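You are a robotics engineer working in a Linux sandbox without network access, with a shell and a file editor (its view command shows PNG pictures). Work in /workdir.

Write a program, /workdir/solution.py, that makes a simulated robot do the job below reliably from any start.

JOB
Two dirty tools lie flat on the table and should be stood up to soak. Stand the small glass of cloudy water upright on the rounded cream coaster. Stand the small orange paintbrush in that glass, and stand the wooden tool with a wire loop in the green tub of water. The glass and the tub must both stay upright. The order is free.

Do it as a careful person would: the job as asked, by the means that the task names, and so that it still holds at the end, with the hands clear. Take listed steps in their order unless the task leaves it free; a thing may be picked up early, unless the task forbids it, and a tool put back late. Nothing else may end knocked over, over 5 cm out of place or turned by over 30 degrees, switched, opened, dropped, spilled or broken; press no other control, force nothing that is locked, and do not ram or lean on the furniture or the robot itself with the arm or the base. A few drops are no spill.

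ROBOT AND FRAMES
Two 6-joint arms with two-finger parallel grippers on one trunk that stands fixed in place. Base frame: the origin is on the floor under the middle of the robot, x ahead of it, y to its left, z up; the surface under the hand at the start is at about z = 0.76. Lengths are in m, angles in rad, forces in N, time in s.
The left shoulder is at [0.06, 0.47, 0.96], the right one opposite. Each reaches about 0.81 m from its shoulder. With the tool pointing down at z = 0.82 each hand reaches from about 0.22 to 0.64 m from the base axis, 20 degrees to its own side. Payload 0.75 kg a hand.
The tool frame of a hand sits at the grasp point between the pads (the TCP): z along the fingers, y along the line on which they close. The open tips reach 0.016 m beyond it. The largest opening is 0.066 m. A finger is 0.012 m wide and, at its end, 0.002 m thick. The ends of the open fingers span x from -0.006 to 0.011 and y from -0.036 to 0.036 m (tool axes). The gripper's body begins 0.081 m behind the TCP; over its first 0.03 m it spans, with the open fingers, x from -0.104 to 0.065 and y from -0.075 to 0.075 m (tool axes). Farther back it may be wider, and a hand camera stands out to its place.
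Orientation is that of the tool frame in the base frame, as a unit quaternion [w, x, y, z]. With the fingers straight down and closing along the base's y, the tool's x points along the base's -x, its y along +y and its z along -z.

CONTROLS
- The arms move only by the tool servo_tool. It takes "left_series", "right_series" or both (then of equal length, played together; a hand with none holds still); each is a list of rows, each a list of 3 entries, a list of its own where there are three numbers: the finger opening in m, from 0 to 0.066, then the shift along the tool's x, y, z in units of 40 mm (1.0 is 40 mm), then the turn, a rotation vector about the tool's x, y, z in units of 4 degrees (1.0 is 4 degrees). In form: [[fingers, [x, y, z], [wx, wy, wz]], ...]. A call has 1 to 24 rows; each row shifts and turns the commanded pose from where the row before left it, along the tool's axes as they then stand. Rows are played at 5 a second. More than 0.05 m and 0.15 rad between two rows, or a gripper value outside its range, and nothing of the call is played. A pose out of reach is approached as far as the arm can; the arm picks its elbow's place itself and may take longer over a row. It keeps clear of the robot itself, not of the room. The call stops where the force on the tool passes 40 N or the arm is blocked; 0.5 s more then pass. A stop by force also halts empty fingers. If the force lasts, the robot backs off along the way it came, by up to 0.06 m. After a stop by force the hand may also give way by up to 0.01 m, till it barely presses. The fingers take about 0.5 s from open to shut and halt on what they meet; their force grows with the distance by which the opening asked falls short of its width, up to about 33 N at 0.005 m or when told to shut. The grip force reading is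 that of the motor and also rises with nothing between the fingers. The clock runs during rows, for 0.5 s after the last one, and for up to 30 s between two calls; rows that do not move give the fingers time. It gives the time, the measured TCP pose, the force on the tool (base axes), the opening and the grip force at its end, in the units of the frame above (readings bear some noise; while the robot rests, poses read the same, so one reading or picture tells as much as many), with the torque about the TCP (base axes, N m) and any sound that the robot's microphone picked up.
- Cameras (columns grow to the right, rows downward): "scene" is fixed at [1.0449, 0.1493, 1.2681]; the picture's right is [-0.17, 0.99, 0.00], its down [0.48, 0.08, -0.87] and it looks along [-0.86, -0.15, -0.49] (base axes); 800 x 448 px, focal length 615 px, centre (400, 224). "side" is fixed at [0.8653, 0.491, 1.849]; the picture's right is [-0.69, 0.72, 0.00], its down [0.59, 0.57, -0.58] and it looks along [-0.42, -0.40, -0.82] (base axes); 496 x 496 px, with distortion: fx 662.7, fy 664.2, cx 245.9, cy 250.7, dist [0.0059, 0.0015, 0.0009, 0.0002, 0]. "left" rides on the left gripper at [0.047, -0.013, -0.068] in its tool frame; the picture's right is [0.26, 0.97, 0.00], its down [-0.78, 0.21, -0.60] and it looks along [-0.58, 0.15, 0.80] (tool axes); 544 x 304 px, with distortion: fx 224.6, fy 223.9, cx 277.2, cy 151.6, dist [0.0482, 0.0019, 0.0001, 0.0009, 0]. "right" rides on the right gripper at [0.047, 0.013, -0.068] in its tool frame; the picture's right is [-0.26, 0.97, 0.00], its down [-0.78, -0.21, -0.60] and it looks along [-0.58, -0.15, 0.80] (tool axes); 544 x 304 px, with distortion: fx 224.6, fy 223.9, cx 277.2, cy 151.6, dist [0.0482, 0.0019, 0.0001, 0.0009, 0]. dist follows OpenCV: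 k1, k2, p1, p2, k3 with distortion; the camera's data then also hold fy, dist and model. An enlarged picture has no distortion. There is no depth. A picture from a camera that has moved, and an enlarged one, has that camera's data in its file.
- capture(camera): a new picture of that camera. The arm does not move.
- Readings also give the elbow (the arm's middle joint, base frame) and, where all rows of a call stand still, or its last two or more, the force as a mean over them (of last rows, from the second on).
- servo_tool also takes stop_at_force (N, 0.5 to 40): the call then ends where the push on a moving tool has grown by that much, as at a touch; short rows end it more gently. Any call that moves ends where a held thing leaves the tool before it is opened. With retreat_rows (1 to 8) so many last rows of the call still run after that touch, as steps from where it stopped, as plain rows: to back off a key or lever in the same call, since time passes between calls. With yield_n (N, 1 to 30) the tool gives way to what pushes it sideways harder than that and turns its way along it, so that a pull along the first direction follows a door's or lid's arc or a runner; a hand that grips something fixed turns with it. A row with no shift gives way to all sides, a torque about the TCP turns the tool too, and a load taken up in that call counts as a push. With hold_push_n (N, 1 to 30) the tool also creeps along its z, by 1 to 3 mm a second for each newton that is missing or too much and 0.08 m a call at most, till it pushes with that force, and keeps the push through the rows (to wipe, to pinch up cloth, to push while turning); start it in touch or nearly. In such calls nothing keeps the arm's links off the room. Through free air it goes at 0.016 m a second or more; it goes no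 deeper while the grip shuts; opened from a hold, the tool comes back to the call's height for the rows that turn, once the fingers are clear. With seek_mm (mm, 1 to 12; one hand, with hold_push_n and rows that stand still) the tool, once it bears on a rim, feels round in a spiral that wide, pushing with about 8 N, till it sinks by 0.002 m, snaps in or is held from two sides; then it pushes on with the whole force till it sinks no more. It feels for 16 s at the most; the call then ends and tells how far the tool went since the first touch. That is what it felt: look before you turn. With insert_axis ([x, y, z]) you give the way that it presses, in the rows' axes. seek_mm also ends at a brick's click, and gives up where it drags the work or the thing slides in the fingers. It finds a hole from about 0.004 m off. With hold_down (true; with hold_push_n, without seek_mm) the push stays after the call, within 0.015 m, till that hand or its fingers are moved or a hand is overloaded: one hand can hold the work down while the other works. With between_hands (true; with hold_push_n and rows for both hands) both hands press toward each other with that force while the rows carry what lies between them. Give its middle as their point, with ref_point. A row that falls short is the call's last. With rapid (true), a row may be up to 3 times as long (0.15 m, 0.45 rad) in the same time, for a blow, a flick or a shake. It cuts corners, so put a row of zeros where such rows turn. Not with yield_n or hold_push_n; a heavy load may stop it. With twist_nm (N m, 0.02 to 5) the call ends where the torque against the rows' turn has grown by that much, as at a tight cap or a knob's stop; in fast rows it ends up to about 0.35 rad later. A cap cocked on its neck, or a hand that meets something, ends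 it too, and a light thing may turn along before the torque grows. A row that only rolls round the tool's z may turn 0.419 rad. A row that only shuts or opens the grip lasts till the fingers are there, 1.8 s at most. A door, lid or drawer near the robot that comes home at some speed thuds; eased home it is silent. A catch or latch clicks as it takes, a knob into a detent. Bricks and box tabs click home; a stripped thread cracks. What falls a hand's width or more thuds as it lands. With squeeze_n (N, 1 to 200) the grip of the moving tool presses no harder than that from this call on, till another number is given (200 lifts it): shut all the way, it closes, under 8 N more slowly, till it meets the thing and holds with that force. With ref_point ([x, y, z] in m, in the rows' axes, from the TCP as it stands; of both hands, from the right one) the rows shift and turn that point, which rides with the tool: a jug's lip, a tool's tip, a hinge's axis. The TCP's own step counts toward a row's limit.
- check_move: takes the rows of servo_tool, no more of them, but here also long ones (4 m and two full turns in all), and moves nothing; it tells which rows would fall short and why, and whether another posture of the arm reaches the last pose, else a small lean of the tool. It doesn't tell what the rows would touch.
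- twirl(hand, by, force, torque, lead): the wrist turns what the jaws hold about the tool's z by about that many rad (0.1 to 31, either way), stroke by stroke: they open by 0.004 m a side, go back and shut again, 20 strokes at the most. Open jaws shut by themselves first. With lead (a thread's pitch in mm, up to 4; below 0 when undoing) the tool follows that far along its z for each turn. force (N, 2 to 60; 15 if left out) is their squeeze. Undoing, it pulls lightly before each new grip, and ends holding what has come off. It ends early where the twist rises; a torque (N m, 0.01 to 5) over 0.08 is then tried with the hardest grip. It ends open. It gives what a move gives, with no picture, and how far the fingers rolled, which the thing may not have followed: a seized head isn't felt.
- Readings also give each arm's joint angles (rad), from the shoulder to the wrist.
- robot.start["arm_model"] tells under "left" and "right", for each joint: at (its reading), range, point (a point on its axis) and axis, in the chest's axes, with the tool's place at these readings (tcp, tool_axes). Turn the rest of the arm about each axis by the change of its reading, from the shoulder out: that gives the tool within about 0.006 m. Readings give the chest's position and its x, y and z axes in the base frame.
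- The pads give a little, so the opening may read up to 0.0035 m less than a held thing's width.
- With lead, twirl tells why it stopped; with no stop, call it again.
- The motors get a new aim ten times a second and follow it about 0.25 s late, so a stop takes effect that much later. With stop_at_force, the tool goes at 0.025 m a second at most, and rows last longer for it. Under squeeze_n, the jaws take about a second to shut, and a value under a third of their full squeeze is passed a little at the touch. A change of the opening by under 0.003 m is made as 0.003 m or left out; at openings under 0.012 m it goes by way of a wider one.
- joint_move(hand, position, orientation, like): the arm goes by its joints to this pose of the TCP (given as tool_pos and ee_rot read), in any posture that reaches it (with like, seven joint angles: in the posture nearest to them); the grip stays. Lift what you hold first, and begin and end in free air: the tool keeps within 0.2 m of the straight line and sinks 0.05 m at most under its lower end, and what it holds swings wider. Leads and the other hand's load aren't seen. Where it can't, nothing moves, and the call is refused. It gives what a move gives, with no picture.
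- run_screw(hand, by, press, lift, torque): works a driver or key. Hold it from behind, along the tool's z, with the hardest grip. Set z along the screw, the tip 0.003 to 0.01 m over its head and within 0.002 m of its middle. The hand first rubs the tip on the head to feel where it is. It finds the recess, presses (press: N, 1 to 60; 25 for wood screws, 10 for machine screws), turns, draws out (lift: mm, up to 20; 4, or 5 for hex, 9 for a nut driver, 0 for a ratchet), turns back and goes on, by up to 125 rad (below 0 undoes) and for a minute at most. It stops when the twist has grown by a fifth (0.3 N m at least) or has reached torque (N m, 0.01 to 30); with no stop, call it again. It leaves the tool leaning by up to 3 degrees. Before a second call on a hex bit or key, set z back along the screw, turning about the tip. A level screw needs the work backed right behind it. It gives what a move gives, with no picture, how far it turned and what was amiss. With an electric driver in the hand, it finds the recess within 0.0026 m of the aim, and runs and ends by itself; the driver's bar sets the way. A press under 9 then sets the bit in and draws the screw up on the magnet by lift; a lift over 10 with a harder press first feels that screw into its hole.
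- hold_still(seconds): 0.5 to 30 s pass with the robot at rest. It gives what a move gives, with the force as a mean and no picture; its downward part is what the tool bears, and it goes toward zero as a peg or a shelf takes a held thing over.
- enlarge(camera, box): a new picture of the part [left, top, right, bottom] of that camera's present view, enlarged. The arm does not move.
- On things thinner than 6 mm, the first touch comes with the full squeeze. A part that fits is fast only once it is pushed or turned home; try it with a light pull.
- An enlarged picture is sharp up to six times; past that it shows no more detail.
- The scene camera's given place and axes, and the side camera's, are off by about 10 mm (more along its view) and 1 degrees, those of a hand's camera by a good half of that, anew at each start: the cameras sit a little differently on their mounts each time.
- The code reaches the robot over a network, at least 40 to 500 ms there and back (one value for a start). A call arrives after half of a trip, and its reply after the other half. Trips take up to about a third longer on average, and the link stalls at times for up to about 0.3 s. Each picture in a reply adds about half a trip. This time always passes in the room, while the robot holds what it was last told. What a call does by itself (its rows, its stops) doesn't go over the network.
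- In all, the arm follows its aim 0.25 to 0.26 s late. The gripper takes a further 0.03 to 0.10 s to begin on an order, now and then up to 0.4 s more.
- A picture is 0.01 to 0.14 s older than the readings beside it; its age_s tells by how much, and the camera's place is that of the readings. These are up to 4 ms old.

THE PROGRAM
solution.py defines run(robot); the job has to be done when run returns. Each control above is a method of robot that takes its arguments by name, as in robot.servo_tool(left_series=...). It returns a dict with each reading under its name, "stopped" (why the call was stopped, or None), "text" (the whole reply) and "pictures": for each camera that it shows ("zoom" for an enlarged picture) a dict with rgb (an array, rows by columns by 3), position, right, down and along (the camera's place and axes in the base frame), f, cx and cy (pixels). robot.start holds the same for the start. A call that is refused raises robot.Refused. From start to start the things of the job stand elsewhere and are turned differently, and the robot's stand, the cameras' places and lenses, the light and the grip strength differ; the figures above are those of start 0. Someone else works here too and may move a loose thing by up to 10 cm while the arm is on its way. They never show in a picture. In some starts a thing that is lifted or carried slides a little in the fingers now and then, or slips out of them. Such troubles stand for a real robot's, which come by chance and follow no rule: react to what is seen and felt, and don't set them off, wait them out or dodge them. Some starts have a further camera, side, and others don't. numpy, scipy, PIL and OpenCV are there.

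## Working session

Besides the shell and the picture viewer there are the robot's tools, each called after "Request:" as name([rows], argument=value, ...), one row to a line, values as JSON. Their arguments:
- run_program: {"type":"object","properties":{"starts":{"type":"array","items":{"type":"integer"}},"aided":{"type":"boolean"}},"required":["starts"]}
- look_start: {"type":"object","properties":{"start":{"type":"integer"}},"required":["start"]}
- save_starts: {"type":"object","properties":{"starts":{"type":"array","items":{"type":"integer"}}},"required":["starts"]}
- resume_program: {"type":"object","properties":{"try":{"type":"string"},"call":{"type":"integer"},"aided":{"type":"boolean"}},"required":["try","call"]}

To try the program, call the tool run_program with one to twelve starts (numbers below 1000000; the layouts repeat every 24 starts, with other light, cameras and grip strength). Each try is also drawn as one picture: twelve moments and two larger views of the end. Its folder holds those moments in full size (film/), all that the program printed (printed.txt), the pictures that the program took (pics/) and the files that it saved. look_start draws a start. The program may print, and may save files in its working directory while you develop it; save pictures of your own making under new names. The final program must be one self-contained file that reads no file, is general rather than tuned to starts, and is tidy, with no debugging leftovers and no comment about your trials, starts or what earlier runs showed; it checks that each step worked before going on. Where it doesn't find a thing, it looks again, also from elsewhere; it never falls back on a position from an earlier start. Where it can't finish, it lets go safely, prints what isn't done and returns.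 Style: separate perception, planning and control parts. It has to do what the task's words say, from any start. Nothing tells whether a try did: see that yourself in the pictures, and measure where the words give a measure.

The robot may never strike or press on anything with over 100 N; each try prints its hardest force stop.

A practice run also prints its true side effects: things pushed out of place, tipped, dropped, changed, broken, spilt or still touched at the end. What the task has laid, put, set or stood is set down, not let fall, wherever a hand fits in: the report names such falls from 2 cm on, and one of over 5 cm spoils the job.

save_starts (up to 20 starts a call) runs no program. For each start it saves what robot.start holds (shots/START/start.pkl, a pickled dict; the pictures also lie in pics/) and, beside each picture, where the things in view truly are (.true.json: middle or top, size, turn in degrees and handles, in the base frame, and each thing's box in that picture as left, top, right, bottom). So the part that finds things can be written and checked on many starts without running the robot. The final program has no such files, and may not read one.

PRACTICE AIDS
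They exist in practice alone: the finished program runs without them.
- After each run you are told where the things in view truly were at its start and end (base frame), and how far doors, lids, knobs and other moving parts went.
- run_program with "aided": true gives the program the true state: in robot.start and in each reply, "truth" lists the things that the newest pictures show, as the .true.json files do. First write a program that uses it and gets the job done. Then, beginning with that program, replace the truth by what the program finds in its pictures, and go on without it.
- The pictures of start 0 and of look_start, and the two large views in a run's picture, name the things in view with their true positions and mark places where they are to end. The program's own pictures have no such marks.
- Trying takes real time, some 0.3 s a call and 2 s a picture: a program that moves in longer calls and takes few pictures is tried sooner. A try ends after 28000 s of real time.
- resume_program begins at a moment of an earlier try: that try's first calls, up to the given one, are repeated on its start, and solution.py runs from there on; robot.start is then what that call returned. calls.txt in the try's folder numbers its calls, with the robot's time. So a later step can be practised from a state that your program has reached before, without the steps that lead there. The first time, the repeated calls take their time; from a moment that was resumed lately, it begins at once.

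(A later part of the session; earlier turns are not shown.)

```bash
cd /workdir/dev && cat parts/50_planning.py
```

```text
# =============================================================================
# Planning
# =============================================================================
# A placing is (x, y, z, azimuth, lean): where a thing's base is, and how far its
# axis leans from upright toward the azimuth. A hold is a Thing in the tool frame.

AZIMUTHS = np.radians(np.arange(0, 360, 15))


@dataclass
class Visit:
    """The stances of a hand before, at and after taking or leaving a thing."""
    side: str
    hold: Thing
    stances: np.ndarray
    cost: float


def opening_for(kind):
    """How far the jaws open round a thing."""
    return min(2 * kind.radius + 0.024, WIDE_OPEN)


def holds_of(kind):
    """The ways to take a thing off the table, each with its drawback."""
    if kind is GLASS:
        choices = [(0.0, tilt, 0.006, (tilt / 1.2) ** 2) for tilt in np.radians(np.arange(-10, 61, 7))]
    else:
        # A lying tool is pinched with the fingertips on the table, the better the more upright they stand.
        choices = [(lean, tilt, FINGERTIP + (FINGERTIP_HALF_WIDTH * abs(np.sin(tilt)) - kind.radius) / np.cos(tilt),
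                    0.007 / kind.radius * (tilt / 0.8) ** 2)
                   for lean in (np.pi / 2, -np.pi / 2) for tilt in np.radians(np.arange(-32, 49, 8))]
    for grip in kind.grips:
        for lean, tilt, depth, drawback in choices:
            axis = -np.array([np.sin(lean + tilt), 0, np.cos(lean + tilt)])
            yield Thing(kind, depth * UP - grip * axis, axis), drawback


def placings_of(thing):
    """The placings that describe a thing as it stands or lies."""
    if thing.kind is GLASS:
        turns = lattice(AZIMUTHS, [0.0])
    else:
        azimuth = np.arctan2(thing.axis[1], thing.axis[0])
        turns = np.array([(azimuth, np.pi / 2), (azimuth + np.pi, -np.pi / 2)])
    return np.c_[np.tile(thing.base, (len(turns), 1)), turns]


def placings_at_goal(kind, goal):
    """The placings in which a thing may be let go at its goal, and their drawbacks.
    A tool is left with its dirty end just over the vessel's floor and its handle
    just off the rim; it rests best with that end a little beyond the middle."""
    if kind is GLASS:
        return placings_of(Thing(kind, goal.at(goal.kind.length), UP)), 0.0
    gap, vessel = 0.003, goal.kind
    azimuth, lean = lattice(AZIMUTHS, np.radians(np.r_[-44:-10:3, 11:45:3])).T
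    beyond = ((vessel.length - vessel.floor - gap) * np.tan(abs(lean))
              + (kind.radius + gap) / np.cos(lean) - (vessel.radius - WALL))
    bases = goal.at(vessel.floor + gap) - (np.sign(lean) * beyond)[:, None] * heading(azimuth)
    share = beyond / vessel.foot_radius
    usable = (share > -0.35) & (share < 0.45)
    return np.c_[bases, azimuth, lean][usable], 6 * (share[usable] - 0.15) ** 2


def stances_for(hold, placings):
    """The stances that put a held thing into these placings, also if it sits askew in the jaws."""
    stances, (x, skew, z) = np.array(placings, float), hold.axis
    lean = np.copysign(np.arccos(np.clip(np.cos(stances[..., 4]) / np.hypot(x, z), -1, 1)), stances[..., 4])
    if hold.kind is not GLASS:
        stances[..., 3] -= np.arctan(skew / (np.hypot(x, z) * np.sin(lean) + 1e-9))
    stances[..., 4] = wrap(np.arctan2(-x, -z) - lean)
    stances[..., :3] -= stance_axes(stances) @ hold.base
    return stances


def shifted(stances, shift):
    return stances + np.concatenate([shift, np.zeros(np.shape(shift)[:-1] + (2,))], -1)


def effort(starts, ends):
    """How far stances lie apart, a radian of turn counting as 0.15 m."""
    return np.linalg.norm((ends - starts) * [1, 1, 1, 0.15, 0.15], axis=-1)


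class Planner:
    """Chooses holds, stances and routes for the things and arms as they are now."""

    BACK_OFF, RELAY_COST = 0.06, 2.0

    def __init__(self, kinematics, clutter, things, stances):
        self.kinematics, self.clutter, self.things, self.stances = kinematics, clutter, things, stances
        self.body = np.concatenate(body_points(0.018))
        self.limbs = {}
        for side, stance in stances.items():
            elbow, wrist, _ = kinematics[side].chain(kinematics[side].joints(stance)[0])
            self.limbs[side] = [Thing.between(elbow, wrist, LINK_RADIUS), Thing.between(wrist, stance[:3], 0.08)]

    def strain(self, side, stances, opening, load=None, touched=()):
        """A cost for each stance that grows near the joints' limits and near obstacles,
        and is infinite where the stance is impossible."""
        margin = self.kinematics[side].joints(stances)[1]
        able = margin > 0.02
        fingers = np.concatenate(finger_points(opening, 0.014))
        parts = np.concatenate([fingers, self.body] + ([load.surface()] if load else []))
        points = stances[able][:, None, :3] + parts @ np.swapaxes(stance_axes(stances[able]), 1, 2)
        room = self.clutter.distance(points)
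        first = len(fingers) if touched else 0
        room[:, first:] = np.minimum(room, points[..., 2] - TABLE_Z)[:, first:]
        for thing in list(self.things.values()) + self.limbs[other(side)]:
            if not (load and thing.kind is load.kind):
                first = len(fingers) if thing.kind in touched else 0
                room[:, first:] = np.minimum(room[:, first:], thing.distance(points[:, first:]))
        room = room.min(1, initial=1.0)
        cost = np.full(margin.shape, np.inf)
        cost[able] = np.where(room > 0.003, np.maximum(1 - margin[able] / 0.3, 0) ** 2
                              + 3 * np.maximum(1 - room / 0.025, 0) ** 2, np.inf)
        return cost

    def _visits(self, side, hold, placings, rise):
        """For each placing: the stance with the empty hand backed off, at the thing,
        and with the thing raised; and the cost of the three."""
        kind = hold.kind
        at = self.kinematics[side].unwound(stances_for(hold, placings))
        stances = np.stack([shifted(at, -self.BACK_OFF * stance_axes(at)[..., 2]), at, shifted(at, rise * UP)], 1)
        cost = np.where(self.kinematics[side].joints(stances)[1].min(1) > 0.04, 0.3 * at[:, 4] ** 2, np.inf)
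        for index, weight, load in ((1, 1.0, None), (0, 0.3, None), (2, 0.3, hold)):
            able = np.isfinite(cost)
            cost[able] += weight * self.strain(side, stances[able, index], opening_for(kind), load, [kind])
        return stances, cost

    def _best(self, side, hold, stances, costs):
        costs = costs + 0.5 * effort(self.stances[side], stances[:, 0])
        return Visit(side, hold, stances[np.argmin(costs)], costs.min())

    def pick(self, side, hold):
        return self._best(side, hold, *self._visits(side, hold, placings_of(self.things[hold.kind]), lift_for(hold.kind)))

    def delivery(self, side, hold):
        goal = self.things[GOALS[hold.kind]]
        placings, drawbacks = placings_at_goal(hold.kind, goal)
        rise = lift_for(GLASS) - goal.kind.length if hold.kind is GLASS else goal.kind.length + 0.015
        stances, costs = self._visits(side, hold, placings, rise)
        return self._best(side, hold, stances[:, ::-1], costs + drawbacks)

    def _free_placings(self, kind):
        """Placings on the bare table, as spots by ways of describing each, with drawbacks."""
        spots = np.c_[lattice(np.arange(0.26, 0.58, 0.03), np.arange(-0.21, 0.22, 0.03), [TABLE_Z])]
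        if kind is GLASS:
            things = [Thing(kind, spot, UP) for spot in spots]
        else:
            things = [Thing(kind, spot + kind.radius * UP - axis * kind.length / 2, axis)
                      for spot in spots for axis in heading(AZIMUTHS)]
        points = np.array([thing.at(np.linspace(0, kind.length, 9)) for thing in things])
        room = self.clutter.room_at(points)
        for thing in self.things.values():
            if thing.kind is not kind:
                room = np.minimum(room, thing.distance(points))
        room = room.min(1) - kind.radius
        usable = np.flatnonzero(room > 0.015)
        return (np.array([placings_of(things[index]) for index in usable]),
                np.maximum(1 - room[usable] / 0.05, 0) ** 2)

    def set_down(self, side, hold):
        """A visit that leaves the held thing on the table, if possible where one of
        the arms can take it on to its goal."""
        kind = hold.kind
        placings, drawbacks = self._free_placings(kind)
        if not len(placings):
            return Visit(side, hold, None, np.inf)
        flat = placings.reshape(-1, 5)
        onward = np.full(len(placings), 100.0)
        for visit in self._deliveries(kind):
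            costs = self._visits(visit.side, visit.hold, flat, lift_for(kind))[1]
            onward = np.minimum(onward, visit.cost + costs.reshape(len(placings), -1).min(1))
        stances, costs = self._visits(side, hold, flat, lift_for(kind))
        return self._best(side, hold, stances[:, ::-1], costs + np.repeat(drawbacks + onward, placings.shape[1]))

    def _deliveries(self, kind, most=5):
        """The easiest deliveries of a thing, whatever its present place."""
        visits = []
        for hold, drawback in holds_of(kind) if GOALS[kind] in self.things else ():
            for side in SIDES:
                visits.append(self.delivery(side, hold))
                visits[-1].cost += drawback
        return sorted((visit for visit in visits if np.isfinite(visit.cost)), key=lambda visit: visit.cost)[:most]

    def transfer(self, kind):
        """The pick that starts a thing's best way to its goal, and whether that way
        leads through a stop on the table. Its cost is that of the whole way."""
        options = []
        for hold, drawback in holds_of(kind):
            for side in SIDES:
                visit = self.pick(side, hold)
                visit.cost += drawback
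                if np.isfinite(visit.cost):
                    options.append((visit.cost + self.delivery(side, hold).cost, False, visit))
        if min((cost for cost, _, _ in options), default=0) > self.RELAY_COST + 1.5:
            for side in SIDES:
                visits = [visit for _, _, visit in options if visit.side == side]
                if visits:
                    visit = min(visits, key=lambda visit: visit.cost)
                    options.append((visit.cost + self.set_down(side, visit.hold).cost + self.RELAY_COST, True, visit))
        cost, relayed, visit = min(options, key=lambda option: option[0], default=(np.inf, False, None))
        return (replace(visit, cost=cost), relayed) if cost < 100 else (None, False)

    def route(self, side, goal, opening, load=None):
        """Stances that lead the hand clear of everything to `goal`, or None. The
        wrist goes in straight legs, which keeps it in reach. A load is kept low."""
        kinematics = self.kinematics[side]
        ends = np.array([self.stances[side], kinematics.unwound(goal)])
        start, end = shifted(ends, -kinematics.hand * stance_axes(ends)[..., 2])
        outward = heading(kinematics.bearing((start + end) / 2))
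        ways = []
        for rise in (0.0, 0.03, 0.07, 0.12, 0.17):
            height = max(start[2], end[2]) + rise
            for share in (0.0, 0.4, 1.0):
                first, last = (shifted(wrist, share * (height - wrist[2]) * UP) for wrist in (start, end))
                middle = shifted((first + last) / 2, (1 - share) * rise * UP)
                ways += [[start, first, middle + [*(pull * outward + swing * np.cross(UP, outward)), turn, 0], last, end]
                         for pull, swing, turn in lattice([0, -0.06, -0.13, 0.06, 0.12], [0, -0.1, 0.1], [0, -0.8, 0.8])]
        ways = np.array(ways)
        lengths = effort(ways[:, :-1], ways[:, 1:])
        prices = 3 * lengths.sum(1) + (20 if load and load.kind is GLASS else 0) * (ways[:, 2, 2] - end[2])
        # Stances next to the two ends may be as tight as the ends themselves.
        allowed = np.minimum(self.strain(side, ends, opening, load), 5.0)
        best, best_price = None, np.inf
        for index in np.argsort(prices):
            if prices[index] >= best_price:
                break
            reached = np.r_[0, np.cumsum(lengths[index] + 1e-9)]
            marks = np.arange(0.012, reached[-1], 0.012)
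            wrists = np.stack([np.interp(marks, reached, column) for column in ways[index].T], 1)
            stances = shifted(wrists, kinematics.hand * stance_axes(wrists)[..., 2])
            if kinematics.joints(stances)[1].min(initial=1) <= 0.02:
                continue
            excuse = np.where(marks < 0.04, allowed[0], 0) + np.where(marks > reached[-1] - 0.04, allowed[1], 0)
            price = prices[index] + 2 * (self.strain(side, stances, opening, load) - excuse).max(initial=0)
            if price < best_price:
                best, best_price = np.r_[stances, ends[1:]], price
        return best


def lift_for(kind):
    """How far a thing is raised off the table before it is carried."""
    return 0.028 if kind is GLASS else 0.04


def other(side):
    return SIDES[1 - SIDES.index(side)]
```

```bash
cd /workdir/dev && cat parts/60_control.py parts/70_job.py
```

```text
# =============================================================================
# Control
# =============================================================================

class Arm:
    """Moves one arm through true stances, allowing for its calibration and friction."""

    # How far a joint's aim must lead it to move it toward larger or smaller angles.
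    LEAD_UP = np.array([0.002, 0.009, 0.007, 0.003, 0.002, 0.004])
    LEAD_DOWN = np.array([-0.001, -0.020, -0.007, -0.005, -0.007, -0.002])
    ROWS_PER_CALL = 24

    def __init__(self, rig, side):
        self.rig, self.side = rig, side
        self.kinematics = rig.kinematics[side]
        self.opening = WIDE_OPEN
        self.aim = self.readings

    @property
    def readings(self):
        return np.array(self.rig.reply[f"{self.side}_joint angles"])[Kinematics.REAL_JOINTS]

    @property
    def pose(self):
        return self.rig.calibration.tool_pose(self.side, self.readings)

    @property
    def stance(self):
        pose = self.pose
        azimuth = np.arctan2(-pose[0, 1], pose[1, 1])
        tilt = np.arctan2(pose[:3, 2] @ heading(azimuth), -pose[2, 2])
        return self.kinematics.unwound([*pose[:3, 3], azimuth, tilt])

    @property
    def width(self):
        return self.rig.reply[f"{self.side}_gripper_width"]

    @property
    def support(self):
        """The upward force on the hand, with the joints' friction in it."""
        return self.rig.reply[f"{self.side}_ft_force"][2]

    def follow(self, route, pace=1.0, opening=None):
        """Goes through the stances of `route` in turn, easing in and out."""
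        self.opening = self.opening if opening is None else opening
        corners = np.array([self.stance, *self.kinematics.unwound(route)])
        legs = np.diff(corners, axis=0)
        rows = np.maximum(np.linalg.norm(legs[:, :3], axis=1) / 0.022,
                          np.linalg.norm(legs[:, 3:], axis=1) / 0.085) / pace
        reached = np.r_[0, np.cumsum(rows + 1e-9)]
        calls = int(np.ceil(reached[-1] / (self.ROWS_PER_CALL - 4)))
        length = reached[-1] / calls
        count = int(np.ceil(length)) + (3 if length > 2 else 1)
        speeds = np.minimum(np.minimum(np.arange(count) + 1, count - np.arange(count)), 2.5)
        for call in range(calls):
            marks = length * (call + np.cumsum(speeds) / speeds.sum())
            stances = np.stack([np.interp(marks, reached, column) for column in corners.T], 1)
            self._play(self._aims(stances))

    def settle(self, stance, tolerance=0.002):
        """Corrects what friction left of the way to `stance`."""
        for _ in range(3):
            if np.linalg.norm(self.pose[:3, 3] - stance[:3]) < tolerance:
                return
            self._play(self._aims([stance]) * 2)

    def touch_down(self, stance):
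        """Goes to just over `stance`, and on down by small steps until the hand or its load bears lightly."""
        self.follow([shifted(stance, 0.008 * UP)], pace=0.4)
        heights, free = [], 4.0
        for _ in range(20):
            now = self.stance
            heights.append(now[2] - stance[2])
            stalled = len(heights) > 3 and heights[-4] - heights[-1] < 0.0004
            if heights[-1] < -0.006 or self.support > free + (4 if heights[-1] < 0.005 else 10) or stalled and heights[-1] < 0.002:
                break
            if heights[-1] > 0.004:
                free = np.clip(self.support, free, 7.0)
            wanted = (now + stance) / 2
            wanted[2] = now[2] - 0.0015
            self._play(self._aims([wanted]))
        self.rest()
        if heights[-1] > 0.006:
            raise Setback(f"the {self.side} hand bears on something before it is down")

    def rest(self):
        """Takes the pull off the joints, so that the arm doesn't creep on."""
        self._play([self.readings + (self.LEAD_UP + self.LEAD_DOWN) / 2])

    def grip(self, opening, steps=3, **options):
        """Moves the jaws gently to an opening, and gives them time to get there."""
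        self._play([self.aim] * (steps + 2), np.r_[np.linspace(self.width, opening, steps + 1)[1:], opening, opening], **options)
        self.opening = opening

    def _aims(self, stances):
        """Joint aims that bring the tool to each stance despite the joints' friction."""
        at, aims = self.readings, []
        lead = self.aim - at
        for wanted in self.rig.calibration.readings_for(self.side, stances):
            up, down = wanted - at > 0.0008, wanted - at < -0.0008
            lead = np.where(up, np.maximum(lead, self.LEAD_UP), lead)
            lead = np.where(down, np.minimum(lead, self.LEAD_DOWN), lead)
            lead = np.clip(lead, 2 * self.LEAD_DOWN - 0.01, 2 * self.LEAD_UP + 0.01)
            at = np.where(up | down, wanted, at)
            aims.append(wanted + lead)
        return aims

    def _play(self, aims, openings=None, **options):
        rows, before = [], self.kinematics.pose(self.aim)
        openings = np.full(len(aims), self.opening) if openings is None else openings.clip(0, WIDE_OPEN)
        for aim, opening in zip(aims, openings):
            after = self.kinematics.pose(aim)
            step = pose_change(np.eye(4), np.linalg.inv(before) @ after)
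            rows.append([float(opening), (step[:3] / 0.04).tolist(), (np.degrees(step[3:]) / 4).tolist()])
            before = after
        reply = self.rig.call("servo_tool", **{f"{self.side}_series": rows}, **options)
        self.aim = self.readings if reply["stopped"] else aims[-1]
        if reply["stopped"]:
            raise Setback(f"the {self.side} arm stopped: {reply['stopped']}")


class Rig:
    """The robot: its two arms, its cameras and their calibration."""

    def __init__(self, robot):
        self.robot, self.reply = robot, robot.start
        self.lenses = robot.start["pictures"]
        self.fixed_cameras = [name for name in self.lenses if name not in SIDES]
        self.kinematics = {side: Kinematics(robot.start["arm_model"][side], robot.start["chest position"])
                           for side in SIDES}
        self.calibration = Calibration(self.kinematics, self.lenses)
        self.arms = {side: Arm(self, side) for side in SIDES}
        self.mounts = {side: np.linalg.inv(self.arms[side].pose) @ told_pose(self.lenses[side]) for side in SIDES}

    def call(self, control, **arguments):
        try:
            self.reply = getattr(self.robot, control)(**arguments)
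        except self.robot.Refused as refusal:
            raise Setback(f"a move was refused: {refusal}") from None
        return self.reply

    def look(self, cameras, points, detail):
        """A view from each camera that can see some of the points, enlarged to about
        `detail` pixels per metre."""
        joints = {side: arm.readings for side, arm in self.arms.items()}
        openings = {side: arm.width for side, arm in self.arms.items()}
        views = []
        for camera in cameras:
            lens = self.lenses[camera]
            told = (self.kinematics[camera].pose(joints[camera]) @ self.mounts[camera]
                    if camera in SIDES else told_pose(lens))
            to_camera = np.linalg.inv(self.calibration.camera_pose(camera, told, joints))
            boxes, depth = zoom_boxes(lens, carry(to_camera, points), detail)
            tiles = [self.call("enlarge", camera=camera, box=box)["pictures"]["zoom"] for box in boxes]
            if tiles:
                views.append(View(camera, tiles, depth, joints, openings))
                self.calibration.place(views[-1])
        return views
# =============================================================================
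# The job
# =============================================================================

def stance_of(side, x, y, z, azimuth, tilt):
    """A stance given for the left arm, in degrees, or its mirror image for the right."""
    mirror = 1 if side == "left" else -1
    return np.array([x, mirror * y, z, mirror * np.radians(azimuth), np.radians(tilt)])


class Job:
    """Looks, plans and moves one thing at a time until everything is at its goal."""

    # Out of the way, with the camera on the table.
    HOME = (0.33, 0.38, 1.06, -72, 33)
    # Between them, these show all of the table from many sides and turn every joint.
    LOOKOUTS = [(0.28, 0.10, 1.02, 10, -14), (0.41, 0.10, 1.02, 25, -5), (0.50, 0.10, 0.99, -20, 18),
                (0.46, 0.12, 0.98, -120, 12), (0.44, 0.14, 1.00, -175, -15), (0.30, 0.08, 0.99, -85, -8),
                (0.36, 0.20, 0.98, -55, 28)]
    TABLE = lattice(np.linspace(0.2, 0.74, 19), np.linspace(-0.38, 0.32, 24), [TABLE_Z])
    MOST_ROUNDS = 14

    def __init__(self, robot):
        self.rig = Rig(robot)
        self.arms = self.rig.arms
        self.things, self.clutter = {}, None
        self.hold = None

    def run(self):
        try:
            self.survey()
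            for _ in range(self.MOST_ROUNDS):
                if not self.left_to_do():
                    self.check(KINDS)
                choice = self.choose()
                if choice is None:
                    break
                self.move(*choice)
        except Setback as setback:
            print(f"Giving up: {setback}.")
        for kind in self.left_to_do():
            print(f"Not done: the {kind.name} is not standing on or in the {GOALS[kind].name}.")

    def move(self, visit, relayed):
        """Takes one thing a stage toward its goal, and looks at the outcome."""
        side, kind = visit.side, visit.hold.kind
        try:
            self.take(visit)
            self.leave(side, relayed)
        except Setback as setback:
            print(f"Trying again: {setback}.")
            self.let_go(side)
        self.go_home(side)
        self.check([kind, GOALS[kind]])

    # ----- knowing where things are

    def survey(self):
        """Calibrates the robot on the table and finds the things and the clutter."""
        for side, arm in self.arms.items():
            arm.follow([stance_of(side, *self.HOME)], opening=WIDE_OPEN)
            arm.rest()
        views = self.rig.look(self.rig.fixed_cameras, self.TABLE, 1700)
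        for side, arm in self.arms.items():
            for lookout in self.LOOKOUTS:
                arm.follow([stance_of(side, *lookout)])
                arm.rest()
                views += self.rig.look([side], self.TABLE, 1200)
            arm.follow([stance_of(side, *self.HOME)])
            arm.rest()
        self.fit = self.rig.calibration.fit(views)
        self.update(KINDS, views, anywhere=True)
        self.clutter = Clutter(views, self.things.values())

    def update(self, kinds, views, anywhere=False):
        """Finds things in the views, near their last places or anywhere. Gives those not found."""
        for kind in kinds:
            thing = find(kind, views, self.things, None if anywhere else self.things.get(kind))
            self.things.pop(kind, None)
            if thing:
                self.things[kind] = thing
        return [kind for kind in kinds if kind not in self.things]

    def glance(self, things):
        """Close views of the places of some things, from every camera."""
        points = padded(np.concatenate([thing.surface() for thing in things]), 0.025)
        return self.rig.look(self.rig.lenses, points, 1800)

    def check(self, kinds):
        """Looks whether things are where they should be, and searches for those that aren't."""
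        kinds = [kind for kind in KINDS if kind in kinds or kind not in self.things]
        views = []
        for kind in kinds:
            if kind in self.things and not (kind in GOALS and GOALS[kind] in kinds and self.is_done(kind)):
                views += self.glance([self.things[kind]] + [self.things[k] for k in GOALS if GOALS[k] is kind and self.is_done(k)])
        missing = self.update(kinds, views)
        if missing:
            self.update(missing, self.rig.look(self.rig.lenses, self.TABLE, 1400), anywhere=True)

    def is_done(self, kind):
        thing, goal = self.things.get(kind), self.things.get(GOALS[kind])
        if not (thing and goal):
            return False
        off_middle = np.linalg.norm((thing.base - goal.base)[:2])
        if kind is GLASS:
            return off_middle < 0.012
        return off_middle < goal.kind.radius and thing.axis[2] > 0.4

    def left_to_do(self):
        return [kind for kind in GOALS if not self.is_done(kind)]

    # ----- deciding

    def planner(self):
        stances = {side: arm.stance for side, arm in self.arms.items()}
        return Planner(self.rig.kinematics, self.clutter, self.things, stances)

    def choose(self):
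        """The next pick: the glass before the tools, the easier tool first."""
        choices = []
        for kind in self.left_to_do():
            if kind in self.things and GOALS[kind] in self.things:
                visit, relayed = self.planner().transfer(kind)
                if visit and kind is GLASS:
                    return visit, relayed
                if visit:
                    choices.append((visit, relayed))
        return min(choices, key=lambda choice: choice[0].cost, default=None)

    # ----- moving

    def travel(self, side, goal, opening, hold=None):
        arm = self.arms[side]
        route = self.planner().route(side, goal, arm.width if hold else opening, hold)
        if route is None:
            raise Setback(f"no clear way for the {side} arm")
        arm.follow(route, pace=0.45 if hold and hold.kind is GLASS else 0.9, opening=opening)
        arm.rest()

    def go_home(self, side):
        arm, home = self.arms[side], stance_of(side, *self.HOME)
        route = self.planner().route(side, home, arm.opening)
        arm.follow([shifted(arm.stance, 0.1 * UP), home] if route is None else route)
        arm.grip(WIDE_OPEN, steps=1)
        arm.rest()

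    def take(self, visit):
        """Picks a thing up."""
        side, kind, arm = visit.side, visit.hold.kind, self.arms[visit.side]
        self.travel(side, visit.stances[0], opening_for(kind))
        if self.update([kind], self.glance([self.things[kind]])):
            raise Setback(f"the {kind.name} is not where it was")
        visit = self.planner().pick(side, visit.hold)
        if not np.isfinite(visit.cost) or effort(arm.stance, visit.stances[0]) > 0.05:
            raise Setback(f"the {kind.name} has been moved")
        before, at, raised = visit.stances
        arm.follow([before], pace=0.45)
        if kind is GLASS:
            arm.follow([at], pace=0.4)
            arm.settle(at)
        else:
            arm.touch_down(at)
        self.probe('open', side, visit.hold, at, False)
        arm.grip(0.0, steps=6)
        self.hold = visit.hold
        self.probe("gripped", side, visit.hold, at, False)
        self.feel(side)
        arm.follow([raised], pace=0.3)
        arm.settle(raised, 0.005)
        self.probe("raised", side, visit.hold, raised, False)
        self.watch_hold(side)

    def is_holding(self, side):
        """Whether the jaws stand as wide as the thing that they should hold."""
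        return bool(self.hold) and 0.6 * self.hold.kind.radius < self.arms[side].width < 2 * self.hold.kind.radius + 0.005

    def feel(self, side):
        if not self.is_holding(side):
            raise Setback(f"the {self.hold.kind.name} is not in the {side} hand")

    def watch_hold(self, side, others=()):
        """Measures how the held thing sits in the hand. Gives the views, which show the other things too."""
        self.feel(side)
        pose = self.arms[side].pose
        views = self.glance([self.hold.carried(pose), *others])
        self.hold = find_in_hand(self.hold, pose, views)
        return views

    def leave(self, side, on_table):
        """Brings the held thing to its goal, or to a stop on the table, and lets go."""
        kind, arm = self.hold.kind, self.arms[side]
        goals = [] if on_table else [GOALS[kind]]
        for attempt in range(6):
            visit = (self.planner().set_down if on_table else self.planner().delivery)(side, self.hold)
            if not np.isfinite(visit.cost):
                raise Setback(f"no place for the {kind.name}")
            if attempt and effort(arm.stance, visit.stances[0]) < 0.015:
                break
            self.travel(side, visit.stances[0], 0.0, self.hold)
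            views = self.watch_hold(side, [self.things[goal] for goal in goals])
            if self.update(goals, views):
                self.check(goals)
        above, at, after = visit.stances
        arm.settle(above)
        if on_table or kind is GLASS:
            arm.touch_down(at)
        else:
            arm.follow([at], pace=0.25)
            arm.settle(at)
        self.probe("lowered", side, self.hold, at)
        self.release(side)
        arm.follow([after], pace=0.4)

    def release(self, side):
        arm = self.arms[side]
        arm.grip(opening_for(self.hold.kind), steps=5)
        self.things[self.hold.kind], self.hold = self.hold.carried(arm.pose), None

    def let_go(self, side):
        """Sets down what the hand still holds, if need be right where it is, and draws the open hand back."""
        arm = self.arms[side]
        if self.is_holding(side):
            try:
                arm.follow([shifted(arm.stance, 0.03 * UP)], pace=0.3)
                return self.leave(side, on_table=True)
            except Setback:
                if self.is_holding(side):
                    self.lower_in_place(side)
        if self.hold:
            self.release(side)
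        arm.follow([shifted(arm.stance, -Planner.BACK_OFF * arm.pose[:3, 2])], pace=0.5)

    def lower_in_place(self, side):
        arm = self.arms[side]
        lowest = carry(arm.pose, np.concatenate([self.hold.surface(), *finger_points(arm.width, 0.02)]))[:, 2].min()
        with suppress(Setback):
            arm.touch_down(shifted(arm.stance, (TABLE_Z - lowest) * UP))


def run(robot):
    Job(robot).run()
```

```bash
cd /workdir/dev && cat recorder.py stub.py lib.py common.py; cat d1.py; ls ../runs ../; cat check.py
```

```text
import pickle as _pickle, time as _time, traceback as _tb
NAMES={'small glass':GLASS,'round clay coaster':COASTER,'small paintbrush':BRUSH,'wire loop tool':LOOP_TOOL,'clay reclaim tub':TUB}
class REC:
    truth={}; looks=[]; events=[]; n=0; t=0; job=None; trace=[]
NOTES=[]
def note(*a): NOTES.append('[%d %.0fs] '%(REC.n,REC.t)+' '.join(np.array2string(x,precision=1,suppress_small=True,max_line_width=200) if isinstance(x,np.ndarray) else ('%.1f'%x if isinstance(x,float) else str(x)) for x in a))
def dump(name,x): _pickle.dump(x,open(name,'wb'))
class Recorder:
    def __init__(s,robot):
        s.robot=robot; s.start=robot.start; s.Refused=robot.Refused; s.see(robot.start)
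    def see(s,r):
        for t in r.get('truth',[]):
            old=REC.truth.get(t['name'])
            if old and t['name'] in('vitamin bottle','clear parts tray','instruction leaflet','cardboard box') and np.linalg.norm(np.subtract(old['centre'],t['centre']))>0.004: note('MOVED',t['name'],old['centre'],t['centre'])
            REC.truth[t['name']]=dict(t,n=REC.n)
            if t['name'] in NAMES: REC.trace.append((REC.n,REC.t,t))
    def __getattr__(s,name):
        def f(**k):
            r=getattr(s.robot,name)(**k); REC.n+=1; REC.t=r.get('time',REC.t); s.see(r)
            if r.get('stopped'): note('STOPPED',r['stopped'])
            if name!='enlarge':
                REC.events.append((REC.n,name,k,{a:b for a,b in r.items() if a not in('pictures','truth')}))
                for a in r:
                    if 'sound' in a or 'heard' in a or 'short' in a: note(a,r[a])
            return r
        return f
_vinit=View.__init__
def _vi(self,camera,tiles,depth,joints,openings):
    _vinit(self,camera,tiles,depth,joints,openings)
    self.raw=dict(depth=depth,camera=camera,told=self.told,joints=joints,openings=openings,pics=[(cv2.imencode('.jpg',t['rgb'][...,2::-1],[1,97,cv2.IMWRITE_JPEG_SAMPLING_FACTOR,cv2.IMWRITE_JPEG_SAMPLING_FACTOR_444])[1],lens_matrix(t['f'],t['cx'],t['cy'])) for t in tiles])
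View.__init__=_vi
def pack(views):
    for v in views: v.raw['pose']=v.pose
    return [v.raw for v in views]
def tup(t): return None if t is None else (t.kind.name,t.base.copy(),t.axis.copy())
def true_thing(kind):
    t=[REC.truth.get(n) for n,k in NAMES.items() if k is kind][0]
    if t is None: return None
    c=np.array(t['centre'])
    if kind in TOOLS:
        el=np.radians(np.arange(0,90,0.25)); ext=np.ptp(t['foot_top_z']); w=t['size'][2]; tilt=np.radians(t['tilt'] if t['tilt']<=90 else 180-t['tilt'])
        roll=np.arccos(np.clip(np.cos(tilt)/np.cos(el),0,1)); model=kind.length*np.sin(el)+(w*np.cos(roll)+t['size'][1]*np.sin(roll))*np.cos(el)
        up=np.sin(el[np.argmin(abs(model-ext)+1e3*(el>tilt+0.01))]); up=0 if up<0.03 else up
        ax=-heading(np.radians(t['yaw']))*np.sqrt(1-up*up)+up*UP
        if not up and c[2]<TABLE_Z+kind.radius+0.002: c[2]=TABLE_Z+kind.radius
        return Thing(kind,c-ax*kind.length/2,ax)
    return Thing(kind,np.r_[c[:2],t['foot_top_z'][0]],UP)
def record(what,views,**k): REC.looks.append(dict(what=what,n=REC.n,views=pack(views),truth=dict(REC.truth),**k))
def _probe(self,what,side,hold,wanted,pics=True):
    arm=self.arms[side]; th=hold.carried(arm.pose); msg=[what,hold.kind.name[:5],side[0],'err',(arm.stance-wanted)[:3]*1e3,'az,tilt',np.degrees(wanted[3:]),'w',arm.width*1e3,'fz',arm.support]
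    if PROBE and pics:
        views=self.rig.look([c for c in self.rig.lenses if c in PROBE or c==side],padded(th.surface(),0.02),1500); record(what,views,hold=tup(hold),side=side,tool=arm.pose)
    t=true_thing(hold.kind)
    if t and 'truth' in self.rig.reply:
        g=hold.kind.length/2 if hold.kind is GLASS else -hold.base@hold.axis; h=t.carried(np.linalg.inv(arm.pose))
        msg+=['true grip pt-pred',(h.at(g)-hold.at(g))*1e3,'skew,pivot',np.degrees([np.arcsin(h.axis[1]),wrap(np.arctan2(-h.axis[0],-h.axis[2])-np.arctan2(-hold.axis[0],-hold.axis[2]))])]
    note(*msg)
Job.probe=_probe
PROBE=('scene','side','left','right')
def run(robot):
    job=None
    try:
        job=REC.job=Job(Recorder(robot)); job.run()
    except Exception: print(_tb.format_exc()[-900:])
    finally:
        note('end',getattr(job,'fit',None),[(n[6:11],t['tilt']) for n,t in REC.truth.items() if n in NAMES]); open('notes.txt','w').write('\n'.join(NOTES)+'\n')
        st={k:v for k,v in robot.start.items()}
        dump('data.pkl',dict(looks=REC.looks,start=st,values=job.rig.calibration.values,events=REC.events,trace=REC.trace))
def find(kind,views,things,near):
    t=true_thing(kind); record('find',views,kind=kind.name,near=tup(near),things=[tup(x) for x in things.values()])
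    if t and near and np.linalg.norm(t.middle-near.middle)>0.006: note('find',kind.name,'shift',(t.middle-near.middle)*1e3)
    if t and near and np.linalg.norm(t.middle-near.middle)>0.04: return None
    return t
def find_in_hand(hold,pose,views):
    record('hand',views,hold=tup(hold),tool=pose); t=true_thing(hold.kind).carried(np.linalg.inv(pose))
    note('in hand: true-pred',(t.middle-hold.middle)*1e3)
    return Thing(hold.kind,t.base,hold.axis) if hold.kind is GLASS else t
import glob
exec(''.join(open(f).read()+'\n\n' for f in sorted(glob.glob('/workdir/dev/parts/*.py'))))
from common import *
def pose_of(P): 
    R=np.array([P['right'],P['down'],P['along']]).T
    return rigid(Rotation.from_matrix(R).as_matrix(),P['position'])
def undist(P):
    if 'dist' not in P: return P
    K=np.array([[P['f'],0,P['cx']-.5],[0,P['fy'],P['cy']-.5],[0,0,1]]); f=P['f']*1.03
    K2=np.array([[f,0,P['cx']-.5],[0,f,P['cy']-.5],[0,0,1]])
    return dict(P,rgb=cv2.undistort(P['rgb'],K,np.array(P['dist']),None,K2),f=f)
def tool_of(r,h):
    q=r[h+'_ee_rot']; return rigid(Rotation.from_quat(q[1:]+q[:1]).as_matrix(),r[h+'_tool_pos'])
def unpack(vs):
    out=[]
    for d in vs:
        R=d['told']; tiles=[dict(rgb=cv2.imdecode(png,1)[...,::-1 if png.ravel()[0]==255 else 1],f=l[0,0],cx=l[0,2]+.5,cy=l[1,2]+.5,right=R[:3,0],down=R[:3,1],along=R[:3,2],position=R[:3,3]) for png,l in d['pics']]
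        v=View(d['camera'],tiles,d.get('depth',1),d['joints'],d.get('openings',dict(left=0.066,right=0.066))); v.pose=d['pose']; v.ntiles=len(tiles)
        out.append(v)
    return out
def calib_of(D):
    st=D['start']; c=Calibration({s:Kinematics(st['arm_model'][s],st['chest position']) for s in SIDES},st['pictures']); c.values=D['values'].copy(); return c
def u8(x): return np.clip(x,0,255).astype(np.uint8)
def fit_to(im,w,h):
    k=min(w/im.shape[1],h/im.shape[0]); return cv2.resize(im,None,fx=k,fy=k,interpolation=cv2.INTER_AREA)
def latest(s,name='views.pkl'): return sorted(glob.glob(f'/workdir/runs/*_start{s}/{name}'))[-1]
def loadviews(s):
    D=pickle.load(open(latest(s),'rb')); return unpack(D['views']),D
def flat(v,sheet):
    c,d=v.flatten(sheet); return u8(c*(d>0)[...,None]),d
NAMES={'small glass':GLASS,'round clay coaster':COASTER,'small paintbrush':BRUSH,'wire loop tool':LOOP_TOOL,'clay reclaim tub':TUB}
def true_things(T):
    out={}
    for n,k in NAMES.items():
        t=T[n]; c=np.array(t['centre'])
        if k in TOOLS:
            ax=-heading(np.radians(t['yaw'])); c[2]=TABLE_Z+k.radius; out[k]=Thing(k,c-ax*k.length/2,ax)
        else: out[k]=Thing(k,np.r_[c[:2],t['foot_top_z'][0]],np.array([0,0,1.]))
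    return out
def clutter_pic(c):
    H=((c.field<0).sum(0)*c.CELL); im=cv2.applyColorMap(np.clip(H/0.15*255,0,255).astype(np.uint8),cv2.COLORMAP_JET)[...,::-1].copy()
    im[H==0]=60; im[c.room>0]=200
    return cv2.resize(im,None,fx=4,fy=4,interpolation=cv2.INTER_NEAREST)
def fake_clutter(th):
    c=Clutter.__new__(Clutter); c.sheet=Sheet.level(AREA_LOW,AREA_HIGH,TABLE_Z,c.CELL); cells=c.sheet.grid(); levels=np.arange(0,0.3,c.CELL)
    H=np.zeros(cells.shape[:2],np.float32)
    for n,t in th.items():
        if n in NAMES or not ('size' in t or 'corners' in t): continue
        if 'corners' in t: P=np.array(t['corners']); top=t['top_z']+0.02
        else:
            a=heading(np.radians(t.get('yaw',0))); b=np.cross(UP,a); P=np.array([t['centre']+i*a*t['size'][0]/2+j*b*t['size'][1]/2 for i,j in((1,1),(1,-1),(-1,-1),(-1,1))]); top=t['foot_top_z'][1]+0.02
        m=np.zeros(H.shape,np.uint8); cv2.fillConvexPoly(m,np.round(c.sheet.pixels(P)).astype(np.int32),1); H=np.maximum(H,m*(top-TABLE_Z))
    taken=levels[:,None,None]<H
    c.field=(ndimage.distance_transform_edt(~taken)-0.5)*c.CELL
    c.room=ndimage.distance_transform_edt(np.pad((H==0)&(cells[...,0]>0.25)&(cells[...,1]>-0.2),1))[1:-1,1:-1]*c.CELL
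    return c
def fmt(s): return '(%.2f %.2f %.3f %4.0f %3.0f)'%(*s[:3],*np.degrees(s[3:]))

KN={k.name:k for k in KINDS}
def untup(t): return None if t is None else Thing(KN[t[0]],t[1],t[2])
def loadrun(r):
    p=glob.glob(f'/workdir/runs/{r:03d}_*/data.pkl' if isinstance(r,int) else f'/workdir/runs/{r}/data.pkl')[0]; D=pickle.load(open(p,'rb')); D['calib']=calib_of(D); f=p.replace('data.pkl','values.npy'); D['calib'].values=np.load(f) if os.path.exists(f) else D['calib'].values; D['name']=p.split('/')[-2]; return D
def views_of(D,look):
    vs=unpack(look['views'])
    for v in vs: D['calib'].place(v)
    return vs
def bright(im,g=0.7): return u8(255*(np.clip(im,0,255)/255)**g)
def st_of(D,r,side):
    q=np.array(r[side+'_joint angles'])[Kinematics.REAL_JOINTS]; return D['calib'].tool_pose(side,q),q
def show_events(D,side,a,b):
    ev=[e for e in D['events'] if a<=e[0]<=b]; p1=st_of(D,ev[-1][3],side)[0][:3,3]
    for n,name,k,r in ev:
        p,q=st_of(D,r,side); print(n,len(k.get(side+'_series',[])),((p[:3,3]-p1)*1e3).round(1),np.round(r[side+'_ft_force']),round(r[side+'_gripper_width']*1e3,1))
    print(q.round(2))
RUNS=['008_start3','010_start0','010_start1','010_start2','010_start4']+['012_start%d'%i for i in(5,7,8,12,13,20)]
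def true_thing(truth,kind):
    t=[truth.get(n) for n,k in NAMES.items() if k is kind][0]; c=np.array(t['centre'])
    if kind in TOOLS:
        el=np.radians(np.arange(0,90,0.25)); ext=np.ptp(t['foot_top_z']); w=t['size'][2]; tilt=np.radians(t['tilt'] if t['tilt']<=90 else 180-t['tilt'])
        roll=np.arccos(np.clip(np.cos(tilt)/np.cos(el),0,1)); model=kind.length*np.sin(el)+(w*np.cos(roll)+t['size'][1]*np.sin(roll))*np.cos(el)
        up=np.sin(el[np.argmin(abs(model-ext)+1e3*(el>tilt+0.01))]); up=0 if up<0.03 else up
        ax=-heading(np.radians(t['yaw']))*np.sqrt(1-up*up)+up*UP
        if not up and c[2]<TABLE_Z+kind.radius+0.002: c[2]=TABLE_Z+kind.radius
        return Thing(kind,c-ax*kind.length/2,ax)
    return Thing(kind,np.r_[c[:2],t['foot_top_z'][0]],UP)
def crop(v,th,size=170,image=None,k=1.0):
    p=v.pixels(th.middle); L=v.local(th.middle); s=v.lens[0,0]/max(L[2],0.02); r=k*max(th.kind.length*0.62,th.kind.radius*1.9)*s; h=size/2
    M=np.array([[h/r,0,h-p[0]*h/r],[0,h/r,h-p[1]*h/r]])
    return label(cv2.warpAffine(u8(v.image if image is None else image),M,(size,size),flags=cv2.INTER_AREA),'%s %d'%(v.camera[:2],s))
def kind_of(l): return KN[l['kind'] if 'kind' in l else l['hold'][0]]
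TABLE=Job.TABLE
def set_detail(v,points):
    if v.detail!=v.lens[0,0]: return
    L=v.local(points); p=v.pixels(points); ok=(L[:,2]>0.02)&(p>0).all(1)&(p<v.image.shape[1::-1]).all(1)
    v.detail=v.lens[0,0]/np.median(L[ok,2] if ok.any() else abs(L[:,2]))
def tints(D):
    if 'tints' not in D: D['tints']=tints_of(views_of(D,D['looks'][0]))
    return D['tints']
import pickle, json, glob, numpy as np, cv2, os
def load(s):
    d=pickle.load(open(f'/workdir/shots/{s}/start.pkl','rb'))
    th={}
    allth=[]
    for f in sorted(glob.glob(f'/workdir/shots/{s}/pics/*.true.json')):
        for t in json.load(open(f))['things']:
            if t['name'] not in th: th[t['name']]=t
    return d,th
def save(name,rgb):
    cv2.imwrite(f'/workdir/view/{name}.png',np.ascontiguousarray(rgb[...,::-1]))
def grid(ims,n):
    h=max(i.shape[0] for i in ims); w=max(i.shape[1] for i in ims)
    ims=[np.pad(i,((0,h-i.shape[0]),(0,w-i.shape[1]),(0,0))) for i in ims]
    while len(ims)%n: ims.append(np.zeros_like(ims[0]))
    return np.vstack([np.hstack(ims[i:i+n]) for i in range(0,len(ims),n)])
def label(im,t):
    im=np.ascontiguousarray(im).copy()
    cv2.putText(im,str(t),(3,16),0,0.55,(0,0,0),3); cv2.putText(im,str(t),(3,16),0,0.55,(255,255,0),1); return im
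# evaluate detectors on recorded looks: d1.py runs... ; writes lines to det_<run>.txt
from lib import *
import lib,sys,time
lib.DEBUG=DBG=[]
def prep(D,l,points):
    vs=views_of(D,l)
    for v in vs: set_detail(v,points); v.materials=materials_in(v,tints(D)[v.camera])
    return vs
def evaluate(r,only=None):
    D=loadrun(r); out=[]; key=None
    for i,l in enumerate(D['looks']):
        if l['what'] not in('find','hand') or not l['views']: continue
        k=kind_of(l)
        if only and not only(i,l,k): continue
        T={q:true_thing(l['truth'],q) for q in KINDS}; t=T[k]; near=untup(l.get('near'))
        if key!=l['n']: vs=prep(D,l,t.surface() if near or l['what']=='hand' else TABLE); key=l['n']
        t0=time.time()
        if l['what']=='hand': h=untup(l['hold']); h=find_in_hand(h,l['tool'],vs); f=h and h.carried(l['tool']); tag='hand'
        else:
            things={q:T[q] for q in KINDS if q is not k and (i>4 or KINDS.index(q)<KINDS.index(k))}; f=find(k,vs,things,near); tag='near' if near else 'wide'
        best=max(DBG,key=lambda x:x[1],default=None)
        others=[c for c,s,x in DBG if np.linalg.norm(x.middle-t.middle)>0.03 and x.axis@t.axis>-0.9]; flip=[s for c,s,x in DBG if x.axis@t.axis<-0.9 and np.linalg.norm(x.at(LOOKS[k].heart)-t.at(LOOKS[k].heart))<0.02]
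        state='up' if k in TOOLS and t.axis[2]>0.3 else 'hi' if t.base[2]>0.766 and k not in TOOLS else ''
        out.append(dict(run=r,i=i,tag=tag,kind=k.name[:5],state=state,nv=len(vs),found=f is not None,cert=best and best[0],score=best and best[1],err=best and (best[2].middle-t.middle)*1e3,tip=best and (best[2].base-t.base)*1e3,ang=best and np.degrees(np.arccos(np.clip(best[2].axis@t.axis,-1,1))),false=max(others,default=0),flip=best and max(flip,default=0)/best[1],dt=time.time()-t0,moved=near and np.linalg.norm(near.middle-t.middle)*1e3))
    return out
if __name__=='__main__':
    from multiprocessing import Pool
    cv2.setNumThreads(1)
    with Pool(2) as p: R=sum(p.map(evaluate,sys.argv[1:] or RUNS,1),[])
    pickle.dump(R,open('det.pkl','wb'))
../:
dev
pics
runs
shots
solution.py
start0
view

../runs:
003_start0
004_start0
004_start2
004_start4
005_start1
006_start3
007_start3
008_start3
009_start0
009_start1
009_start2
009_start4
009_start5
009_start6
010_start0
010_start1
010_start2
010_start4
011_start0
012_start12
012_start13
012_start20
012_start5
012_start7
012_start8
013_start5
import symtable,builtins,ast,re
src=open('/workdir/solution.py').read(); top=symtable.symtable(src,'s','exec')
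defined={s.get_name() for s in top.get_symbols() if s.is_assigned() or s.is_imported() or s.is_namespace()}|set(dir(builtins)); used=set()
def walk(t):
    for s in t.get_symbols():
        if s.is_global() and s.is_referenced():
            used.add(s.get_name())
            if s.get_name() not in defined: print('UNDEFINED',s.get_name(),'in',t.get_name())
    for c in t.get_children(): walk(c)
walk(top)
tree=ast.parse(src); attrs=set()
for n in ast.walk(tree):
    if isinstance(n,ast.FunctionDef): attrs.add(n.name)
    if isinstance(n,ast.Attribute) and isinstance(n.ctx,ast.Store): attrs.add(n.attr)
    if isinstance(n,ast.ClassDef):
        for m in n.body:
            for k in ast.walk(m):
                if isinstance(k,ast.Name) and isinstance(k.ctx,ast.Store) and not isinstance(m,ast.FunctionDef): attrs.add(k.id)
for n in ast.walk(tree):
    if isinstance(n,ast.Attribute) and isinstance(n.value,ast.Name) and n.value.id in('self','arm','view','visit','kind','thing','hold') and n.attr not in attrs: print('NO ATTRIBUTE',n.value.id,n.attr,n.lineno)
un=[x for x in defined-set(dir(builtins))-used-{'run'}]
if un: print('unused:',un)
exec(compile(src,'s','exec'),{})
```

View /workdir/start0/pics/000_scene.png

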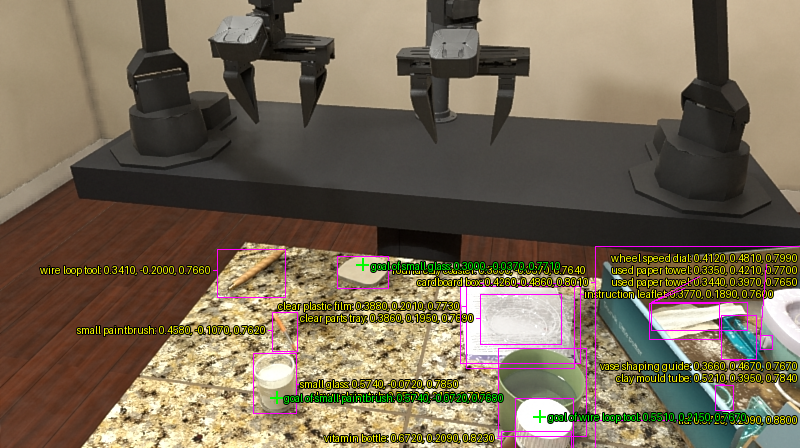

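```bash
cd /workdir && ls runs/012_start5 runs/012_start5/pics | head -30; sed -n 1,12p runs/012_start5/calls.txt | cut -c1-200; tail -3 runs/012_start5/calls.txt | cut -c1-200; cat runs/012_start8/notes.txt | cut -c1-170
```

```text
runs/012_start5:
calls.txt
data.pkl
film
film.png
notes.txt
pics
printed.txt
solution.py

runs/012_start5/pics:
000_left.json
000_left.png
000_right.json
000_right.png
000_scene.json
000_scene.png
000_side.json
000_side.png
007_zoom.json
007_zoom.png
008_zoom.json
008_zoom.png
009_zoom.json
009_zoom.png
010_zoom.json
010_zoom.png
011_zoom.json
011_zoom.png
012_zoom.json
1 4.8 s servo_tool
2 6.0 s servo_tool
3 10.9 s servo_tool
4 12.0 s servo_tool
5 12.5 s enlarge
6 13.2 s enlarge
7 13.7 s enlarge
8 14.2 s enlarge
9 14.8 s enlarge
10 15.3 s enlarge
11 15.8 s enlarge
12 16.3 s enlarge
439 632.3 s enlarge
440 632.8 s enlarge
441 633.4 s enlarge
[105 112s] open glass r err [-0.9 -0.7 -1.5] az,tilt [75. 18.] w 65.9 fz -2.8 true grip pt-pred [-1.5 -0.7 -1.1] skew,pivot [ 0.2 -0.5]
[106 115s] gripped glass r err [-1.  -1.9 -2.5] az,tilt [75. 18.] w 41.8 fz 0.3 true grip pt-pred [-2.6  4.7 -1.8] skew,pivot [-0.  -0.7]
[108 118s] raised glass r err [ 1.4 -0.1 -0.3] az,tilt [75. 18.] w 41.8 fz -5.5 true grip pt-pred [-3.1  4.1 -2.5] skew,pivot [-0.3 -0.1]
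[112 118s] in hand: true-pred [-3.1  4.1 -2.5]
[119 127s] in hand: true-pred [2.1 0.8 0.1]
[138 140s] lowered glass r err [ 3.1  0.9 -0.7] az,tilt [60. 18.] w 41.6 fz 8.9 true grip pt-pred [ 0.6 -0.2 -1. ] skew,pivot [-0.7  0.6]
[148 155s] find glass shift [ 1.3  2.4 11.7]
[155 164s] find paintbrush shift [-15. -53.   0.]
[181 192s] open paint r err [-0.1 -1.8 -1.5] az,tilt [71. -8.] w 29.3 fz 11.2 true grip pt-pred [-1.6  0.4 -1.7] skew,pivot [ 0.1 -0.2]
[182 195s] gripped paint r err [ 3.9 -2.6 -1. ] az,tilt [71. -8.] w 4.2 fz 7.0 true grip pt-pred [-2.   4.9 -1.3] skew,pivot [0.1 0. ]
[186 200s] raised paint r err [0.6 2.6 1.9] az,tilt [71. -8.] w 4.2 fz -1.6 true grip pt-pred [-1.8  4.5 -1.6] skew,pivot [-0.2  0.3]
[190 200s] in hand: true-pred [-1.8  4.6 -1.8]
[196 206s] in hand: true-pred [-0.6  0.4  2.8]
[206 216s] lowered paint r err [ 0.3  1.1 -1.5] az,tilt [90.8 58.6] w 4.2 fz -4.5 true grip pt-pred [-0.6  0.9  0.4] skew,pivot [-0.4  0.5]
[236 252s] open wire  r err [1.2 2.  1.7] az,tilt [178.  40.] w 35.3 fz 9.5 true grip pt-pred [0.2 2.1 2.1] skew,pivot [ 0.2 -0.2]
[237 255s] gripped wire  r err [0.7 3.2 1.1] az,tilt [178.  40.] w 10.6 fz 9.6 true grip pt-pred [ 0.1 -2.6  1.4] skew,pivot [-1.3  0. ]
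[239 258s] raised wire  r err [-0.9 -0.1 -1.6] az,tilt [178.  40.] w 10.6 fz -7.6 true grip pt-pred [ 0.1 -2.   1.8] skew,pivot [-0.9  0.2]
[243 258s] in hand: true-pred [ 0.2 -1.2  1.9]
[252 269s] in hand: true-pred [ 4.1 -3.3 -5.1]
[262 279s] lowered wire  r err [-0.1  1.5 -0.9] az,tilt [194.6 -72.4] w 10.6 fz -6.2 true grip pt-pred [ 1.5 -0.7  0.8] skew,pivot [ 0.8 -1.8]
[272 296s] find wire loop tool shift [ 17.2   0.5 -21.6]
[280 296s] end ({'scene': 1, 'side': 1, 'left': 7, 'right': 7}, np.float64(0.0005380553078780054)) [('glass', 0), ('clay ', 0), ('paint', 58), ('oop t', 137), ('eclai', 0
```

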